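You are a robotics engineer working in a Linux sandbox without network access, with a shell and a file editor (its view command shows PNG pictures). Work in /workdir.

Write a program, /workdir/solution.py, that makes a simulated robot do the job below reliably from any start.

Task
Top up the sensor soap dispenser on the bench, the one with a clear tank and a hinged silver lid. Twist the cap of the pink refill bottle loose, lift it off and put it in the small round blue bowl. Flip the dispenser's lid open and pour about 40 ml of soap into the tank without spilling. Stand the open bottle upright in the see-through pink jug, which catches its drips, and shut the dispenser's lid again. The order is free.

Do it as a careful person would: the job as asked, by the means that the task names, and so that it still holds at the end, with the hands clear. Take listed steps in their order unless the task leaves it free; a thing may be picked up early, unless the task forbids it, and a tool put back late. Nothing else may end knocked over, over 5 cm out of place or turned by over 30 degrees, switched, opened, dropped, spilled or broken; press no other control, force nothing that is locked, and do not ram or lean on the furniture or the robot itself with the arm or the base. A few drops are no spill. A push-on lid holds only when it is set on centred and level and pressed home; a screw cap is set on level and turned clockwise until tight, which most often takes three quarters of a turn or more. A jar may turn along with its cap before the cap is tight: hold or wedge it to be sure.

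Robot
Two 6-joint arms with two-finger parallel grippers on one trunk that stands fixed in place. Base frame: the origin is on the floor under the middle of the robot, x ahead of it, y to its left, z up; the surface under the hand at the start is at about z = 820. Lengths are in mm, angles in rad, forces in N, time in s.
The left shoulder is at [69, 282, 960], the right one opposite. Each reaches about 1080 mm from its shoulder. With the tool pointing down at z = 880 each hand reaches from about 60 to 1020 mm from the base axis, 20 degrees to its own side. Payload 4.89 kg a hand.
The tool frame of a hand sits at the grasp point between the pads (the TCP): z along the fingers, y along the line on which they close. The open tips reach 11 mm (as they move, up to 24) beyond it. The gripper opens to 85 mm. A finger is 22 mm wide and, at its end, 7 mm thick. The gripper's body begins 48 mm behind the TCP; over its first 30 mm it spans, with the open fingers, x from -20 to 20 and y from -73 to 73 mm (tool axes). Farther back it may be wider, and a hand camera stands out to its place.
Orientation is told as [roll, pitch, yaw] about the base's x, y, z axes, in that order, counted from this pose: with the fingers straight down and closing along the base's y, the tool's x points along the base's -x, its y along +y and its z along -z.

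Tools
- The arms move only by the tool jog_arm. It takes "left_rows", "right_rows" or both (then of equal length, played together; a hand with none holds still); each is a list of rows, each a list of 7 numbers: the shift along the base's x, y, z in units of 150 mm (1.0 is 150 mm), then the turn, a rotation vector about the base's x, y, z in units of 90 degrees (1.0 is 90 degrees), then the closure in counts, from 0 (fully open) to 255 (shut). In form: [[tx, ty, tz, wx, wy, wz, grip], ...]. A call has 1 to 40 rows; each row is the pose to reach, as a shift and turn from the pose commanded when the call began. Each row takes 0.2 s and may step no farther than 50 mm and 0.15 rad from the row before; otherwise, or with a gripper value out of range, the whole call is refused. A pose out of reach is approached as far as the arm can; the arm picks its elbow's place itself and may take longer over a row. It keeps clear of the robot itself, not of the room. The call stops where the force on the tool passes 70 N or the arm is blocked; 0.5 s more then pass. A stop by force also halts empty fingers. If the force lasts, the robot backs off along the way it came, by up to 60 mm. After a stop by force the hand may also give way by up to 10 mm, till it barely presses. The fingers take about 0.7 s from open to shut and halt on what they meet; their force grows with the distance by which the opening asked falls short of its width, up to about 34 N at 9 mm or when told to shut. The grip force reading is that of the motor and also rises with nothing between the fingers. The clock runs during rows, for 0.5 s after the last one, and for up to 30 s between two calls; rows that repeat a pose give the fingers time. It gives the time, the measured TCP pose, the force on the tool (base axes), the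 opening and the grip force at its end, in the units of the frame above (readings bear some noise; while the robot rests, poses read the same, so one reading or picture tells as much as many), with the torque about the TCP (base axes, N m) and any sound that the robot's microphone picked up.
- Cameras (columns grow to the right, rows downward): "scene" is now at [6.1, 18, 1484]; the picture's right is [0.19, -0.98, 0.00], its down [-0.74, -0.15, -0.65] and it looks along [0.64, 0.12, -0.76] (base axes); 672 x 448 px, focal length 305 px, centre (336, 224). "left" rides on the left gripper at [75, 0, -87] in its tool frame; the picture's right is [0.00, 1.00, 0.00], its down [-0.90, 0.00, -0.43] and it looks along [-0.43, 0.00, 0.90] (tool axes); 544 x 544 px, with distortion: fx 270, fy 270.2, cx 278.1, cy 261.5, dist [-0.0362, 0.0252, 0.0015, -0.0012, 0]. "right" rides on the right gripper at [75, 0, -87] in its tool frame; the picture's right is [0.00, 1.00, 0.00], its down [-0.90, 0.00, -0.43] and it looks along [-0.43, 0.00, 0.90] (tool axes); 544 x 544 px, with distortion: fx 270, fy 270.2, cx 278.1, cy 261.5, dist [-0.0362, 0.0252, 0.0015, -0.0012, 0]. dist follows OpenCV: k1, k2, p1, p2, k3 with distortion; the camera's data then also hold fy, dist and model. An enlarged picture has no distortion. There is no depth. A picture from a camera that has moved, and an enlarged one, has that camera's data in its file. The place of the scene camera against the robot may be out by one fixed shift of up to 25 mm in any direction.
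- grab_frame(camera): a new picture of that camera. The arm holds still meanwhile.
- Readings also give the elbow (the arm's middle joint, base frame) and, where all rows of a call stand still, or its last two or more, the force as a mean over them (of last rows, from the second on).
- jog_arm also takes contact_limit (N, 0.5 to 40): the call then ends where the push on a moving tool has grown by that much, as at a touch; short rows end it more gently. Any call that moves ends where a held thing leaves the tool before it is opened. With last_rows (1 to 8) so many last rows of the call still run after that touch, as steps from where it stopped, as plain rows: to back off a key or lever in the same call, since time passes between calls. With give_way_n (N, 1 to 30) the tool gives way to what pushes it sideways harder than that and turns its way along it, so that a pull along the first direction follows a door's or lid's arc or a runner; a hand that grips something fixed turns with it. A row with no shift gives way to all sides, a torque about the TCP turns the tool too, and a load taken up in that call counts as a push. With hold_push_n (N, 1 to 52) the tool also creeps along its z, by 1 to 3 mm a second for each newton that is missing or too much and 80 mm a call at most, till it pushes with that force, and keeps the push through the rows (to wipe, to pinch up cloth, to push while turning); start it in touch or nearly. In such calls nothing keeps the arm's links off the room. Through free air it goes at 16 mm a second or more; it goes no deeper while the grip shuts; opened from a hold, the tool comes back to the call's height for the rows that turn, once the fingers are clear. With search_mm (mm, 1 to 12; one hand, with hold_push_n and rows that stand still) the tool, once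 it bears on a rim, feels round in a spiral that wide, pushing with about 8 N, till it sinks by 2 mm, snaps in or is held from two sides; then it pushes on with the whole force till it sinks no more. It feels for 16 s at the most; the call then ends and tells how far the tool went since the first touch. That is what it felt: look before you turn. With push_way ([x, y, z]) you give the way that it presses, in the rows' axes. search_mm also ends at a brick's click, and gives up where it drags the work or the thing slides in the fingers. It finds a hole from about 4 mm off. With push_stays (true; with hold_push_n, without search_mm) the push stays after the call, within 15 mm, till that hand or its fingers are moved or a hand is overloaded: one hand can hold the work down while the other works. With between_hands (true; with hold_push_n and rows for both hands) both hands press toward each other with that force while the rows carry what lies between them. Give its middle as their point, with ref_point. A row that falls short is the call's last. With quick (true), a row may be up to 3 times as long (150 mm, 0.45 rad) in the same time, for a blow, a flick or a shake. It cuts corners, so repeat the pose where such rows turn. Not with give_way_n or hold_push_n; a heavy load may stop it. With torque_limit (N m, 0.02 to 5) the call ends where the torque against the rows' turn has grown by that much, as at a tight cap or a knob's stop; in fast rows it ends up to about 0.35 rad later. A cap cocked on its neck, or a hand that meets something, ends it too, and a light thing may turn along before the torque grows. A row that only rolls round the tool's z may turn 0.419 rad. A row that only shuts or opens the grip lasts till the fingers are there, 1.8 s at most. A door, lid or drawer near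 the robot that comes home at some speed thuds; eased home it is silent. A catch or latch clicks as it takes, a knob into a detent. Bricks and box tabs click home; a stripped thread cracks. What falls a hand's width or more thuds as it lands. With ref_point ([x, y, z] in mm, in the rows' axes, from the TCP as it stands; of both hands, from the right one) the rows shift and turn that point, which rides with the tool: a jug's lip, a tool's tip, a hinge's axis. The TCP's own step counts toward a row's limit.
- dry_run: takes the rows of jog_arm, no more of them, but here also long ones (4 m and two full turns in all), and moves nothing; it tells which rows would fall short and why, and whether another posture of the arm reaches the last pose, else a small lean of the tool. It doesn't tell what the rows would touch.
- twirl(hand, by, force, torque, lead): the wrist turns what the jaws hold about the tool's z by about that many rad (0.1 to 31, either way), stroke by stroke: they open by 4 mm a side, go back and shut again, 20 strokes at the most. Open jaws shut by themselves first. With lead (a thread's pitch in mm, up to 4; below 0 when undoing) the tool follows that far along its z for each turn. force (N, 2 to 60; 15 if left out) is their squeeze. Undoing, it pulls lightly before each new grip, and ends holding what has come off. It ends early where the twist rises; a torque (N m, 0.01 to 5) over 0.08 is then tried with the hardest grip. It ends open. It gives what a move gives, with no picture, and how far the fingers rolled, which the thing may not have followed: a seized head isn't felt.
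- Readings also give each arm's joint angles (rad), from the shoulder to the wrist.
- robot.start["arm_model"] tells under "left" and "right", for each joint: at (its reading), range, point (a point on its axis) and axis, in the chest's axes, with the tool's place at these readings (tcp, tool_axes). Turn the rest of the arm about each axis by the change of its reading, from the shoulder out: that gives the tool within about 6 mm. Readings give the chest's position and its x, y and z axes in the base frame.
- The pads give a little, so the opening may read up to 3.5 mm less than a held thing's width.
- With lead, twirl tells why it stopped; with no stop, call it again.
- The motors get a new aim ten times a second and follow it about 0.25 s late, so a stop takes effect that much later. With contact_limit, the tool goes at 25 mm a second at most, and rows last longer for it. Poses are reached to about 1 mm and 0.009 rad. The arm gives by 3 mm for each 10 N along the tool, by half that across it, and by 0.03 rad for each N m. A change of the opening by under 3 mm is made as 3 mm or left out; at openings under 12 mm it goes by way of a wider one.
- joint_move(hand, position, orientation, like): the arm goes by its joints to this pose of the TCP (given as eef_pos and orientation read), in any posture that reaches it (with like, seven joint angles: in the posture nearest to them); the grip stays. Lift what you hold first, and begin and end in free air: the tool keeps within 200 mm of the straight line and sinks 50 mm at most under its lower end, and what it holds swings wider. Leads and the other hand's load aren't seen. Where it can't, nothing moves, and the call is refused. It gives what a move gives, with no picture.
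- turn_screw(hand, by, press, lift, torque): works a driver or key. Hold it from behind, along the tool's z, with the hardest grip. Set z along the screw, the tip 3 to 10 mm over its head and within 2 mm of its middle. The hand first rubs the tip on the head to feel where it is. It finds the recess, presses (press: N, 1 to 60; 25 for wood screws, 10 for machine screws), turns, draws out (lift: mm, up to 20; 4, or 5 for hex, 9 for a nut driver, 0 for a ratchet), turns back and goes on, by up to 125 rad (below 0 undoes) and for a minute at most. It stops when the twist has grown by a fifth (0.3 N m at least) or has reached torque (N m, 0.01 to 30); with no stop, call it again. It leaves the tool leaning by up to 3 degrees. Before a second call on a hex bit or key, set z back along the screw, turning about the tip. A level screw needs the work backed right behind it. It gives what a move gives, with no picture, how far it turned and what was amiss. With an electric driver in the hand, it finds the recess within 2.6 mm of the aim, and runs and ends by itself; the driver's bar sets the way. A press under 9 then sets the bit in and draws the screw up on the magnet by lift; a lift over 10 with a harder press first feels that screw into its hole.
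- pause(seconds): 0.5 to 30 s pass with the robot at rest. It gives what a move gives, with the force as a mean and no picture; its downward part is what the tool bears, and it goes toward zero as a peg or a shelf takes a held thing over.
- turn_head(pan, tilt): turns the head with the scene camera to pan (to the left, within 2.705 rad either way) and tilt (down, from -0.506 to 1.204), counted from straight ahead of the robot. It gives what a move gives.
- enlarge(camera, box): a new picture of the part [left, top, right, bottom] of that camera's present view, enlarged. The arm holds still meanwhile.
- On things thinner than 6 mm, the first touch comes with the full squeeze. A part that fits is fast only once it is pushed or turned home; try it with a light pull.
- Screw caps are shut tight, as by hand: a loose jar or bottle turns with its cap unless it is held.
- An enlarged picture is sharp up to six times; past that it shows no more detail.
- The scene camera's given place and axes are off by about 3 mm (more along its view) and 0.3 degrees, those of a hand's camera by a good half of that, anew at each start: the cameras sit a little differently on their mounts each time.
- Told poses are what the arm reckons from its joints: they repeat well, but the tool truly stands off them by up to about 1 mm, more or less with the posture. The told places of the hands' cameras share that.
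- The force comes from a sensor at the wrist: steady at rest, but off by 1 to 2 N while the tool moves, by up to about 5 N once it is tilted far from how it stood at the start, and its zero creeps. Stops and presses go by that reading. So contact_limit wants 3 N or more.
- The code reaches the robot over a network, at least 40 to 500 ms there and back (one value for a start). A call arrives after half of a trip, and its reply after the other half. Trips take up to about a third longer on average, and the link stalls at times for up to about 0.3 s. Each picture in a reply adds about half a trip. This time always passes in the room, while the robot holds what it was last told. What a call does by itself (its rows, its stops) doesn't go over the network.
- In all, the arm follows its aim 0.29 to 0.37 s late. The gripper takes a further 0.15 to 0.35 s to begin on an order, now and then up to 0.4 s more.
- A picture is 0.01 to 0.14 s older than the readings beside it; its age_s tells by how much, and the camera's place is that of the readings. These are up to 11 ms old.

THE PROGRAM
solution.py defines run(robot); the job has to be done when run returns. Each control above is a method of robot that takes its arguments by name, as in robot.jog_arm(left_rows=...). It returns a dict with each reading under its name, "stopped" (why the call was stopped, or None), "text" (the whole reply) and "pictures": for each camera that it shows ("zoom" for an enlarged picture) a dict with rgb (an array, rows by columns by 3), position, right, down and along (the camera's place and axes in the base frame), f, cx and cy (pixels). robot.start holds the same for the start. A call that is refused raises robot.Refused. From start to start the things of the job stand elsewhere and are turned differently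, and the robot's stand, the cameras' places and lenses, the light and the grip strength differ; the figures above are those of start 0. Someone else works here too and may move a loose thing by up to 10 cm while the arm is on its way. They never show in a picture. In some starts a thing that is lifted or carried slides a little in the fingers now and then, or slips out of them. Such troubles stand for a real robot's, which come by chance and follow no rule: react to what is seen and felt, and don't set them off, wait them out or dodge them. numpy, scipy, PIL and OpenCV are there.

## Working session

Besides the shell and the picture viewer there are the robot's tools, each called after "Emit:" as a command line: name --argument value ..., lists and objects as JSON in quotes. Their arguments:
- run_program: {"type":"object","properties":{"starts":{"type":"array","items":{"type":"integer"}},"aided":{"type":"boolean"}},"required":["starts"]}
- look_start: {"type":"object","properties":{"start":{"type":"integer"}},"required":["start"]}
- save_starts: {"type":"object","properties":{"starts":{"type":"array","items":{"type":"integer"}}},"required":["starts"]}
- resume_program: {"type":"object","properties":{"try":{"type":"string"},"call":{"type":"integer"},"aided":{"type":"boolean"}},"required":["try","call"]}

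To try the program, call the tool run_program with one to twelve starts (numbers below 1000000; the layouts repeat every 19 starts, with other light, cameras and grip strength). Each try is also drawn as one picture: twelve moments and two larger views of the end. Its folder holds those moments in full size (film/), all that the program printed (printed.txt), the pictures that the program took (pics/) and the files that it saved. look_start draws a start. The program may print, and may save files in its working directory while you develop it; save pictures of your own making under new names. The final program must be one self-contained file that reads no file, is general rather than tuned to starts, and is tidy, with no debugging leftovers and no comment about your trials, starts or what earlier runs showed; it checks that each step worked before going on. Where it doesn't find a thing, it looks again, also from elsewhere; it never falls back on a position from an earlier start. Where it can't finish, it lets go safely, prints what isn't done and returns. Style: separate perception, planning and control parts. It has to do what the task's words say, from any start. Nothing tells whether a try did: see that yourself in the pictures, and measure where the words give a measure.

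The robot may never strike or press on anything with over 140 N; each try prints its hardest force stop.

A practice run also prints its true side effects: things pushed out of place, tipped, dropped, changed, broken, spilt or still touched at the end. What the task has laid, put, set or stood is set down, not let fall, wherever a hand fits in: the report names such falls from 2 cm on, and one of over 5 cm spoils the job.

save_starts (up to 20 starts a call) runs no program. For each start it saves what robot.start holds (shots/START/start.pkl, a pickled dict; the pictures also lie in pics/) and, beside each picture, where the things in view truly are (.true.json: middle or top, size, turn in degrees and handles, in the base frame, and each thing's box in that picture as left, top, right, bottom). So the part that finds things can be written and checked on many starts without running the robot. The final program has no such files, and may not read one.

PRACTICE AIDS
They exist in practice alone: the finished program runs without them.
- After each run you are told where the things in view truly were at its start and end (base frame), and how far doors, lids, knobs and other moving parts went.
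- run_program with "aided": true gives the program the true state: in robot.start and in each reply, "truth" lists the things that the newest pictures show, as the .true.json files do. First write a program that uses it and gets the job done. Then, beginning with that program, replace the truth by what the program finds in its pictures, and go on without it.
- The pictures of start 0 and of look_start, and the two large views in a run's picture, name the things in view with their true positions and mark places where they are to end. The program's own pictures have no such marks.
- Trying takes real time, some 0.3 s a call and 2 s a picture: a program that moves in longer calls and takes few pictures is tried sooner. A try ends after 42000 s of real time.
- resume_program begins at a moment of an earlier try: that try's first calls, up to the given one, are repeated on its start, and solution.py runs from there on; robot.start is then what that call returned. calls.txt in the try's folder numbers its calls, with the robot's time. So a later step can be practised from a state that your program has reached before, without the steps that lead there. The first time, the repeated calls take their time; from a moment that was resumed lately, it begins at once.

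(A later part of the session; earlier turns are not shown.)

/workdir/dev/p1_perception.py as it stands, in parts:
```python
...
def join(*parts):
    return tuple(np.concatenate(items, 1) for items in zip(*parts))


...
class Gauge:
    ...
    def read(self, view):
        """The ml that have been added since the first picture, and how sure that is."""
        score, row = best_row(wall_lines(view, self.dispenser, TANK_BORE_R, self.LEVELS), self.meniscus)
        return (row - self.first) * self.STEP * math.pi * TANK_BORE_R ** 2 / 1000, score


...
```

Emit:
run_program --starts '[40,45,46,49,50,51,52,55]' --aided true

```text
start 40: the program ran to its end; ended at 378 s after 187 calls; force stops 0; side effects: none; picture: runs/022_start40/film.png
truly, at the start (base frame, mm): soap refill bottle middle [557.0, -51.0, 894.0], turned 24.0 degrees; soap bowl middle [530.0, 48.0, 840.0], turned 15.0 degrees; sensor soap dispenser lid middle [504.0, -148.0, 975.0], turned to -0.0 degrees (shut 0.0, open 100.0); sensor soap dispenser middle [503.0, -179.0, 895.0], turned -1.0 degrees; pink mug top [462.0, 310.0, 824.0], turned 82.0 degrees; sensor soap dispenser switch middle [502.0, -226.0, 973.0], turned to -0.0 degrees (shut 0.0, open 24.0); soap refill bottle cap middle [557.0, -51.0, 961.0], turned 24.0 degrees
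truly, at the end (base frame, mm): soap refill bottle middle [461.0, 310.0, 898.0], turned -174.0 degrees; soap bowl middle [530.0, 48.0, 840.0], turned 15.0 degrees; sensor soap dispenser lid middle [504.0, -146.0, 975.0], turned to -0.0 degrees (shut 0.0, open 100.0); sensor soap dispenser middle [503.0, -177.0, 895.0], turned -2.0 degrees; sensor soap dispenser switch middle [501.0, -225.0, 973.0], turned to -0.0 degrees (shut 0.0, open 24.0); water mug middle [464.0, 328.0, 877.0], turned 82.0 degrees
truly, parts that move: sensor soap dispenser lid turns from 0 (shut) to 100 (open) degrees: -0 at the start, -0 to 96.1 on the way, -0 at the end; sensor soap dispenser switch turns from 0 (shut) to 24 (open) degrees: -0 at the start, -0 to -0 on the way, -0 at the end; bath thermometer button slides from 0 (shut) to 2 (open) mm: -0 at the start, -0 to -0 on the way, -0 at the end; battery tester test button slides from 0 (shut) to 2 (open) mm: -0 at the start, -0 to -0 on the way, -0 at the end; electric toothbrush button slides from 0 (shut) to 2 (open) mm: -0 at the start, -0 to -0 on the way, -0 at the end; make-up drawer slides from 0 (shut) to 495 (open) mm: 0 at the start, 0 to 0 on the way, 0 at the end; battery tester minus spring slides from 0 (shut) to 3 (open) mm: -0 at the start, -0 to -0 on the way, -0 at the end; dental drawer slides from 0 (shut) to 495 (open) mm: 0 at the start, 0 to 0 on the way, 0 at the end
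Done: about 40 ml of soap poured.

start 45: the program ran to its end; ended at 354 s after 180 calls; force stops 0; side effects: none; picture: runs/022_start45/film.png
truly, at the start (base frame, mm): soap refill bottle middle [512.0, -187.0, 894.0], turned 138.0 degrees; soap bowl middle [378.0, -91.0, 840.0], turned 64.0 degrees; sensor soap dispenser lid middle [405.0, -356.0, 975.0], turned to -0.0 degrees (shut 0.0, open 100.0); sensor soap dispenser middle [397.0, -326.0, 895.0], turned -165.0 degrees; sensor soap dispenser switch middle [385.0, -280.0, 973.0], turned to -0.0 degrees (shut 0.0, open 24.0); soap refill bottle cap middle [512.0, -187.0, 961.0], turned 138.0 degrees; bath thermometer button middle [631.0, -380.0, 834.0], slid to -0.0 (shut 0.0, open 2.0); sponge middle [510.0, -580.0, 838.0]; tumbler middle [670.0, -280.0, 868.0], turned -90.0 degrees; bath thermometer middle [701.0, -380.0, 826.0], turned 0.0 degrees
truly, at the end (base frame, mm): soap refill bottle middle [425.0, 445.0, 898.0], turned -60.0 degrees; soap bowl middle [378.0, -92.0, 840.0], turned 64.0 degrees; sensor soap dispenser lid middle [405.0, -357.0, 975.0], turned to -0.0 degrees (shut 0.0, open 100.0); sensor soap dispenser middle [397.0, -326.0, 895.0], turned -166.0 degrees; pink mug top [424.0, 447.0, 824.0], turned 149.0 degrees; sensor soap dispenser switch middle [386.0, -280.0, 973.0], turned to -0.0 degrees (shut 0.0, open 24.0); water mug middle [408.0, 456.0, 877.0], turned 149.0 degrees
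truly, parts that move: sensor soap dispenser lid turns from 0 (shut) to 100 (open) degrees: -0 at the start, -0 to 96.9 on the way, -0 at the end; sensor soap dispenser switch turns from 0 (shut) to 24 (open) degrees: -0 at the start, -0 to -0 on the way, -0 at the end; bath thermometer button slides from 0 (shut) to 2 (open) mm: -0 at the start, -0 to -0 on the way, -0 at the end; make-up drawer slides from 0 (shut) to 495 (open) mm: 0 at the start, 0 to 0 on the way, 0 at the end; electric toothbrush button slides from 0 (shut) to 2 (open) mm: -0 at the start, -0 to -0 on the way, -0 at the end; battery tester test button slides from 0 (shut) to 2 (open) mm: -0 at the start, -0 to -0 on the way, -0 at the end; battery tester minus spring slides from 0 (shut) to 3 (open) mm: -0 at the start, -0 to -0 on the way, -0 at the end; dental drawer slides from 0 (shut) to 495 (open) mm: 0 at the start, 0 to 0 on the way, 0 at the end
Done: about 40 ml of soap poured.

start 46: the program ran to its end; ended at 324 s after 183 calls; force stops 0; side effects: none; picture: runs/022_start46/film.png
truly, at the start (base frame, mm): soap refill bottle middle [667.0, 121.0, 894.0], turned 116.0 degrees; soap bowl middle [504.0, 27.0, 840.0], turned 95.0 degrees; sensor soap dispenser lid middle [523.0, -354.0, 975.0], turned to -0.0 degrees (shut 0.0, open 100.0); sensor soap dispenser middle [539.0, -328.0, 895.0], turned 148.0 degrees; pink mug top [502.0, 466.0, 824.0], turned 61.0 degrees; sensor soap dispenser switch middle [564.0, -288.0, 973.0], turned to -0.0 degrees (shut 0.0, open 24.0); soap refill bottle cap middle [667.0, 121.0, 961.0], turned 116.0 degrees
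truly, at the end (base frame, mm): soap refill bottle middle [500.0, 467.0, 898.0], turned -123.0 degrees; soap bowl middle [505.0, 28.0, 840.0], turned 95.0 degrees; sensor soap dispenser lid middle [523.0, -354.0, 975.0], turned to -0.0 degrees (shut 0.0, open 100.0); sensor soap dispenser middle [539.0, -327.0, 895.0], turned 149.0 degrees; pink mug top [502.0, 466.0, 824.0], turned 61.0 degrees; sensor soap dispenser switch middle [563.0, -286.0, 973.0], turned to -0.0 degrees (shut 0.0, open 24.0); water mug middle [511.0, 482.0, 877.0], turned 61.0 degrees
truly, parts that move: sensor soap dispenser lid turns from 0 (shut) to 100 (open) degrees: -0 at the start, -0 to 96.6 on the way, -0 at the end; sensor soap dispenser switch turns from 0 (shut) to 24 (open) degrees: -0 at the start, -0 to -0 on the way, -0 at the end; bath thermometer button slides from 0 (shut) to 2 (open) mm: -0 at the start, -0 to -0 on the way, -0 at the end; make-up drawer slides from 0 (shut) to 495 (open) mm: 0 at the start, 0 to 0 on the way, 0 at the end; battery tester test button slides from 0 (shut) to 2 (open) mm: -0 at the start, -0 to -0 on the way, -0 at the end; electric toothbrush button slides from 0 (shut) to 2 (open) mm: -0 at the start, -0 to -0 on the way, -0 at the end; battery tester minus spring slides from 0 (shut) to 3 (open) mm: -0 at the start, -0 to -0 on the way, -0 at the end; dental drawer slides from 0 (shut) to 495 (open) mm: 0 at the start, 0 to 0 on the way, 0 at the end
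Done: about 39 ml of soap poured.

start 49: the program ran to its end; ended at 335 s after 189 calls; force stops 0; side effects: none; picture: runs/022_start49/film.png
truly, at the start (base frame, mm): soap refill bottle middle [619.0, 15.0, 894.0], turned 98.0 degrees; soap bowl middle [439.0, 116.0, 840.0], turned 155.0 degrees; sensor soap dispenser lid middle [576.0, -427.0, 975.0], turned to -0.0 degrees (shut 0.0, open 100.0); sensor soap dispenser middle [546.0, -433.0, 895.0], turned -79.0 degrees; sensor soap dispenser switch middle [499.0, -443.0, 973.0], turned to -0.0 degrees (shut 0.0, open 24.0); soap refill bottle cap middle [619.0, 15.0, 961.0], turned 98.0 degrees
truly, at the end (base frame, mm): soap refill bottle middle [501.0, 393.0, 898.0], turned -162.0 degrees; soap bowl middle [439.0, 117.0, 840.0], turned 154.0 degrees; sensor soap dispenser lid middle [577.0, -427.0, 975.0], turned to -0.0 degrees (shut 0.0, open 100.0); sensor soap dispenser middle [547.0, -433.0, 895.0], turned -79.0 degrees; sensor soap dispenser switch middle [500.0, -443.0, 973.0], turned to -0.0 degrees (shut 0.0, open 24.0); water mug middle [498.0, 376.0, 877.0], turned -97.0 degrees
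truly, parts that move: sensor soap dispenser lid turns from 0 (shut) to 100 (open) degrees: -0 at the start, -0 to 97 on the way, -0 at the end; sensor soap dispenser switch turns from 0 (shut) to 24 (open) degrees: -0 at the start, -0 to -0 on the way, -0 at the end; bath thermometer button slides from 0 (shut) to 2 (open) mm: -0 at the start, -0 to -0 on the way, -0 at the end; make-up drawer slides from 0 (shut) to 495 (open) mm: 0 at the start, 0 to 0 on the way, 0 at the end; electric toothbrush button slides from 0 (shut) to 2 (open) mm: -0 at the start, -0 to -0 on the way, -0 at the end; battery tester test button slides from 0 (shut) to 2 (open) mm: -0 at the start, -0 to -0 on the way, -0 at the end; battery tester minus spring slides from 0 (shut) to 3 (open) mm: -0 at the start, -0 to -0 on the way, -0 at the end; dental drawer slides from 0 (shut) to 495 (open) mm: 0 at the start, 0 to 0 on the way, 0 at the end
Done: about 41 ml of soap poured.

start 50: the program ran to its end; ended at 313 s after 191 calls; force stops 0; side effects: none; picture: runs/022_start50/film.png
truly, at the start (base frame, mm): soap refill bottle middle [424.0, 120.0, 894.0], turned -77.0 degrees; soap bowl middle [567.0, 97.0, 840.0], turned 158.0 degrees; sensor soap dispenser lid middle [557.0, -319.0, 975.0], turned to -0.0 degrees (shut 0.0, open 100.0); sensor soap dispenser middle [530.0, -305.0, 895.0], turned -117.0 degrees; sensor soap dispenser switch middle [487.0, -283.0, 973.0], turned to -0.0 degrees (shut 0.0, open 24.0); soap refill bottle cap middle [424.0, 120.0, 961.0], turned -77.0 degrees; tumbler middle [720.0, -280.0, 868.0], turned -90.0 degrees; measuring jug middle [734.0, -149.0, 883.0], turned -150.0 degrees; bath thermometer button middle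 [681.0, -380.0, 834.0], slid to -0.0 (shut 0.0, open 2.0)
truly, at the end (base frame, mm): soap refill bottle middle [512.0, 308.0, 898.0], turned 38.0 degrees; soap bowl middle [567.0, 98.0, 840.0], turned 159.0 degrees; sensor soap dispenser lid middle [559.0, -320.0, 975.0], turned to -0.0 degrees (shut 0.0, open 100.0); sensor soap dispenser middle [531.0, -306.0, 895.0], turned -117.0 degrees; pink mug top [511.0, 306.0, 824.0], turned -54.0 degrees; sensor soap dispenser switch middle [489.0, -284.0, 973.0], turned to -0.0 degrees (shut 0.0, open 24.0); water mug middle [522.0, 292.0, 877.0], turned -54.0 degrees
truly, parts that move: sensor soap dispenser lid turns from 0 (shut) to 100 (open) degrees: -0 at the start, -0 to 96.3 on the way, -0 at the end; sensor soap dispenser switch turns from 0 (shut) to 24 (open) degrees: -0 at the start, -0 to -0 on the way, -0 at the end; bath thermometer button slides from 0 (shut) to 2 (open) mm: -0 at the start, -0 to -0 on the way, -0 at the end; make-up drawer slides from 0 (shut) to 495 (open) mm: 0 at the start, 0 to 0 on the way, 0 at the end; battery tester minus spring slides from 0 (shut) to 3 (open) mm: -0 at the start, -0 to -0 on the way, -0 at the end; electric toothbrush button slides from 0 (shut) to 2 (open) mm: -0 at the start, -0 to -0 on the way, -0 at the end; battery tester test button slides from 0 (shut) to 2 (open) mm: -0 at the start, -0 to -0 on the way, -0 at the end; wax warmer dial turns from 0 (shut) to 160 (open) degrees: 0 at the start, 0 to 0 on the way, 0 at the end
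Done: about 40 ml of soap poured.

start 51: the program ran to its end; ended at 408 s after 179 calls; force stops 0; side effects: none; picture: runs/022_start51/film.png
truly, at the start (base frame, mm): soap refill bottle middle [651.0, 284.0, 894.0], turned -31.0 degrees; soap bowl middle [509.0, 80.0, 840.0], turned 67.0 degrees; sensor soap dispenser lid middle [491.0, -346.0, 975.0], turned to -0.0 degrees (shut 0.0, open 100.0); sensor soap dispenser middle [499.0, -316.0, 895.0], turned 165.0 degrees; pink mug top [553.0, 460.0, 824.0], turned -132.0 degrees; sensor soap dispenser switch middle [511.0, -270.0, 973.0], turned to -0.0 degrees (shut 0.0, open 24.0)
truly, at the end (base frame, mm): soap refill bottle middle [552.0, 459.0, 898.0], turned 83.0 degrees; soap bowl middle [510.0, 83.0, 840.0], turned 66.0 degrees; sensor soap dispenser lid middle [491.0, -347.0, 975.0], turned to -0.0 degrees (shut 0.0, open 100.0); sensor soap dispenser middle [499.0, -317.0, 895.0], turned 164.0 degrees; sensor soap dispenser switch middle [513.0, -271.0, 973.0], turned to -0.0 degrees (shut 0.0, open 24.0); water mug middle [541.0, 447.0, 877.0], turned -132.0 degrees
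truly, parts that move: sensor soap dispenser lid turns from 0 (shut) to 100 (open) degrees: -0 at the start, -0 to 95.9 on the way, -0 at the end; sensor soap dispenser switch turns from 0 (shut) to 24 (open) degrees: -0 at the start, -0 to -0 on the way, -0 at the end; bath thermometer button slides from 0 (shut) to 2 (open) mm: -0 at the start, -0 to -0 on the way, -0 at the end; make-up drawer slides from 0 (shut) to 495 (open) mm: 0 at the start, 0 to 0 on the way, 0 at the end; battery tester test button slides from 0 (shut) to 2 (open) mm: -0 at the start, -0 to -0 on the way, -0 at the end; electric toothbrush button slides from 0 (shut) to 2 (open) mm: -0 at the start, -0 to -0 on the way, -0 at the end; battery tester minus spring slides from 0 (shut) to 3 (open) mm: -0 at the start, -0 to -0 on the way, -0 at the end; wax warmer dial turns from 0 (shut) to 160 (open) degrees: 0 at the start, 0 to 0 on the way, 0 at the end
Done: about 41 ml of soap poured.

start 52: the program ran to its end; ended at 378 s after 179 calls; force stops 0; side effects: none; picture: runs/022_start52/film.png
truly, at the start (base frame, mm): soap refill bottle middle [538.0, 67.0, 894.0], turned 174.0 degrees; soap bowl middle [370.0, 48.0, 840.0], turned -5.0 degrees; sensor soap dispenser lid middle [446.0, -120.0, 975.0], turned to -0.0 degrees (shut 0.0, open 100.0); sensor soap dispenser middle [467.0, -143.0, 895.0], turned 43.0 degrees; pink mug top [439.0, 314.0, 824.0], turned -6.0 degrees; sensor soap dispenser switch middle [500.0, -178.0, 973.0], turned to -0.0 degrees (shut 0.0, open 24.0); soap refill bottle cap middle [538.0, 67.0, 961.0], turned 174.0 degrees; tumbler middle [670.0, -230.0, 868.0], turned -90.0 degrees; measuring jug middle [684.0, -99.0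, 883.0], turned -150.0 degrees; water mug middle [457.0, 312.0, 877.0], turned -6.0 degrees; bath thermometer button middle [631.0, -330.0, 834.0], slid to -0.0 (shut 0.0, open 2.0); bath thermometer middle [701.0, -330.0, 826.0], turned 0.0 degrees; tumbler middle [780.0, -260.0, 868.0], turned -90.0 degrees; electric toothbrush button middle [705.0, 50.0, 920.0], slid to -0.0 (shut 0.0, open 2.0)
truly, at the end (base frame, mm): soap refill bottle middle [439.0, 314.0, 898.0], turned -67.0 degrees; soap bowl middle [371.0, 49.0, 840.0], turned -6.0 degrees; sensor soap dispenser lid middle [445.0, -120.0, 975.0], turned to -0.0 degrees (shut 0.0, open 100.0); sensor soap dispenser middle [466.0, -143.0, 895.0], turned 43.0 degrees; sensor soap dispenser switch middle [498.0, -178.0, 973.0], turned to -0.0 degrees (shut 0.0, open 24.0); water mug middle [457.0, 312.0, 877.0], turned -6.0 degrees
truly, parts that move: sensor soap dispenser lid turns from 0 (shut) to 100 (open) degrees: -0 at the start, -0 to 96.8 on the way, -0 at the end; sensor soap dispenser switch turns from 0 (shut) to 24 (open) degrees: -0 at the start, -0 to -0 on the way, -0 at the end; bath thermometer button slides from 0 (shut) to 2 (open) mm: -0 at the start, -0 to -0 on the way, -0 at the end; electric toothbrush button slides from 0 (shut) to 2 (open) mm: -0 at the start, -0 to -0 on the way, -0 at the end; battery tester test button slides from 0 (shut) to 2 (open) mm: -0 at the start, -0 to -0 on the way, -0 at the end; make-up drawer slides from 0 (shut) to 495 (open) mm: 0 at the start, 0 to 0 on the way, 0 at the end; battery tester minus spring slides from 0 (shut) to 3 (open) mm: -0 at the start, -0 to -0 on the way, -0 at the end
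Done: about 40 ml of soap poured.

start 55: the program ran to its end; ended at 385 s after 189 calls; force stops 0; side effects: none; picture: runs/022_start55/film.png
truly, at the start (base frame, mm): soap refill bottle middle [382.0, -37.0, 894.0], turned 7.0 degrees; soap bowl middle [370.0, 166.0, 840.0], turned -20.0 degrees; sensor soap dispenser lid middle [456.0, -236.0, 975.0], turned to -0.0 degrees (shut 0.0, open 100.0); sensor soap dispenser middle [449.0, -266.0, 895.0], turned -12.0 degrees; pink mug top [476.0, 504.0, 824.0], turned 149.0 degrees; sensor soap dispenser switch middle [439.0, -313.0, 973.0], turned to -0.0 degrees (shut 0.0, open 24.0); soap refill bottle cap middle [382.0, -37.0, 961.0], turned 7.0 degrees; bath thermometer button middle [631.0, -330.0, 834.0], slid to -0.0 (shut 0.0, open 2.0); tumbler middle [670.0, -230.0, 868.0], turned -90.0 degrees; sponge middle [510.0, -530.0, 838.0]; bath thermometer middle [701.0, -330.0, 826.0], turned 0.0 degrees
truly, at the end (base frame, mm): soap refill bottle middle [477.0, 502.0, 898.0], turned 164.0 degrees; soap bowl middle [370.0, 166.0, 840.0], turned -20.0 degrees; sensor soap dispenser lid middle [455.0, -233.0, 975.0], turned to -0.0 degrees (shut 0.0, open 100.0); sensor soap dispenser middle [448.0, -263.0, 895.0], turned -13.0 degrees; pink mug top [476.0, 504.0, 824.0], turned 149.0 degrees; sensor soap dispenser switch middle [437.0, -310.0, 973.0], turned to -0.0 degrees (shut 0.0, open 24.0); water mug middle [461.0, 513.0, 877.0], turned 149.0 degrees; soap refill bottle cap middle [369.0, 167.0, 839.0], turned -153.0 degrees
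truly, parts that move: sensor soap dispenser lid turns from 0 (shut) to 100 (open) degrees: -0 at the start, -0 to 95.3 on the way, -0 at the end; sensor soap dispenser switch turns from 0 (shut) to 24 (open) degrees: -0 at the start, -0 to -0 on the way, -0 at the end; bath thermometer button slides from 0 (shut) to 2 (open) mm: -0 at the start, -0 to -0 on the way, -0 at the end; electric toothbrush button slides from 0 (shut) to 2 (open) mm: -0 at the start, -0 to -0 on the way, -0 at the end; make-up drawer slides from 0 (shut) to 495 (open) mm: 0 at the start, 0 to 0 on the way, 0 at the end; battery tester test button slides from 0 (shut) to 2 (open) mm: -0 at the start, -0 to -0 on the way, -0 at the end; battery tester minus spring slides from 0 (shut) to 3 (open) mm: -0 at the start, -0 to -0 on the way, -0 at the end; wax warmer dial turns from 0 (shut) to 160 (open) degrees: 0 at the start, 0 to 0 on the way, 0 at the end
fetch_bottle: the bottle slipped out of the left hand
Done: about 40 ml of soap poured.
```

```bash
cd /workdir; python3 - <<'E'
import glob,re,collections
import numpy as np
for d in sorted(glob.glob('runs/022_*')):
    L=open(d+'/log.txt').read().split('\n'); o=[]
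    for l in L:
        m=re.search(r'pinpoint (.*) score (\S+) \[.*?\] err \[(.*?), (.*?)\]',l)
        if m: o.append(f"{''.join(w[0] for w in m[1].split())+m[1][-1]}{m[2][1:]}/{np.hypot(float(m[3]),float(m[4])):.0f}")
        m=re.search(r'(hang|bottle_top) (\S+)',l)
        if m: o.append(m[1][-3:]+m[2][1:])
    print(d[-7:],' '.join(o))
    print('   ml',' '.join(l.split()[3] for l in L if '] read' in l and float(l.split()[3])>.5),'| min sure',min(float(l.split()[4]) for l in L if '] read' in l))
    for l in L:
        if re.search('SLIDE|TROUBLE|MOVED|SOUND|left the tool',l): print('   ',l[:120])
    print('    survey',[re.search(r'survey (\w+) (\S+)',l)[2] for l in L if 'survey' in l])
E
```

```text
start40 dr.72/1 odr.79/1 be.94/2 ang.81 top.91 bl.97/1 bl.81/1 odr.61/5 top.91 jg.63/1 ang.81 obe.95/3 jg.84/2 odr.79/1 dr.77/1
   ml 1.3 4.3 6.0 9.0 12.5 15.1 17.2 19.4 21.1 23.7 26.2 26.7 28.8 30.1 32.7 34.8 36.1 38.3 39.6 | min sure 0.87
    [157 t287] SLIDE [-1.3, -0.0, -7.4] -4.8  true-est [0.1, 1.0, -0.5] tilt 4.9/4
    survey ['1.18/0.88', '1.52/0.45', '2.26/0.45', '1.27/0.41']
start45 dr.78/0 odr.73/2 be.93/1 ang.82 top.88 bl.97/1 bl.83/1 odr.57/2 top.85 jg.69/3 ang.86 obe.95/1 jg.81/3 odr.73/2 dr.78/0
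   ml 4.3 6.0 9.9 13.3 16.3 18.5 19.8 23.7 27.1 28.0 29.2 32.3 34.8 37.0 37.8 40.0 | min sure 0.8
    [65 t172] SLIDE [2.2, -0.0, -3.9] -4.0  true-est [-0.4, 0.3, -1.4] tilt 30.9/30
    [150 t262] SLIDE [-0.5, -0.0, -11.3] -4.8  true-est [0.2, -0.1, -0.7] tilt 5.1/6
    survey ['1.24/0.75', '1.32/0.24', '2.74/0.28', '1.42/0.30']
start46 dr.79/1 odr.73/2 be.86/2 ang.85 top.88 bl.96/1 bl.88/1 odr.59/2 top.89 jg.64/1 ang.77 obe.95/2 jg.84/3 odr.77/1 dr.76/2
   ml 3.9 6.9 8.6 12.0 15.9 18.1 19.8 24.1 27.1 27.5 28.8 32.3 35.7 35.7 38.7 | min sure 0.87
    [179 t317] SOUND heard: thud
    survey ['1.04/0.80', '1.15/0.68', '2.15/0.84', '0.87/0.64']
start49 dr.77/0 odr.76/1 be.91/0 ang.83 top.86 bl.96/1 bl.86/0 odr.60/8 top.85 jg.63/2 ang.81 obe.95/1 jg.82/2 odr.75/1 dr.75/0
   ml 0.9 4.3 6.5 8.6 11.6 12.9 16.3 18.9 21.5 23.7 24.9 27.5 28.4 30.5 31.4 34.0 37.8 37.8 40.9 | min sure 0.8
    [60 t149] SLIDE [0.6, -0.0, -3.6] -2.7  true-est [-0.6, -0.4, -1.5] tilt 2.8/3
    [159 t251] SLIDE [-0.4, 0.0, -4.8] -2.1  true-est [-0.3, -1.0, -1.3] tilt 2.1/2
    survey ['0.87/0.80', '2.02/0.45', '2.22/0.44', '1.35/0.35']
start50 dr.75/1 odr.77/1 be.91/2 ang.77 top.87 bl.95/2 bl.88/2 odr.58/6 top.93 jg.57/2 ang.80 obe.95/3 jg.76/2 odr.77/1 dr.75/0
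   ml 2.6 4.3 6.0 9.9 12.9 15.1 17.6 19.4 21.5 23.7 25.8 26.7 28.0 30.5 31.8 35.7 37.4 40.0 | min sure 0.75
    [187 t307] SOUND heard: thud
    survey ['0.92/0.79', '1.13/0.32', '1.94/0.77', '1.14/0.62']
start51 dr.74/1 odr.67/1 be.89/2 ang.83 top.88 bl.94/4 bl.89/4 odr.56/5 top.95 jg.58/6 ang.82 obe.95/1 jg.68/5 odr.70/1 dr.72/1
   ml 1.7 6.0 10.3 13.3 15.9 18.5 20.6 21.9 24.9 27.5 28.4 30.5 31.4 33.5 35.3 37.0 40.9 | min sure 0.69
    [58 t171] MOVED bowl [509.0, 80.0, 840.0] [510.0, 83.0, 840.0]
    [65 t191] SLIDE [0.0, -0.0, -0.6] -1.5  true-est [0.4, -0.4, -0.9] tilt 33.5/34
    survey ['1.00/0.82', '0.96/0.46', '2.02/0.67', '1.05/0.49']
start52 dr.82/0 odr.76/1 be.93/1 ang.80 top.90 bl.96/2 bl.96/1 odr.68/3 top.93 jg.66/3 ang.84 obe.97/1 jg.86/3 odr.76/2 dr.81/0
   ml 1.3 5.6 8.2 11.2 13.3 16.3 18.1 21.1 23.7 25.4 27.5 29.2 31.4 32.7 36.1 37.4 40.4 | min sure 0.88
    survey ['1.31/0.76', '2.02/0.42', '2.76/0.41', '1.43/0.38']
start55 dr.77/0 odr.79/1 be.93/1 be.94/1 ang.73 top.87 bl.97/1 bl.96/1 odr.63/1 top.95 jg.62/4 ang.90 obe.96/2 jg.85/2 odr.77/1 dr.77/1
   ml 1.7 6.5 11.6 15.1 17.6 21.1 22.4 26.2 27.1 29.2 31.0 33.5 36.1 37.0 39.6 | min sure 0.87
    [22 t47] MOVED disp [449.0, -266.0, 895.0] [448.0, -263.0, 895.0]
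    [30 t65] STOP jog_arm stopped in row 3 (left hand): the held thing left the tool; the commanded pose is now the measured
    [31 t68] TROUBLE in fetch_bottle the bottle slipped out of the left hand
    survey ['1.09/0.74', '1.58/0.31', '1.68/0.26', '1.00/0.56']
```

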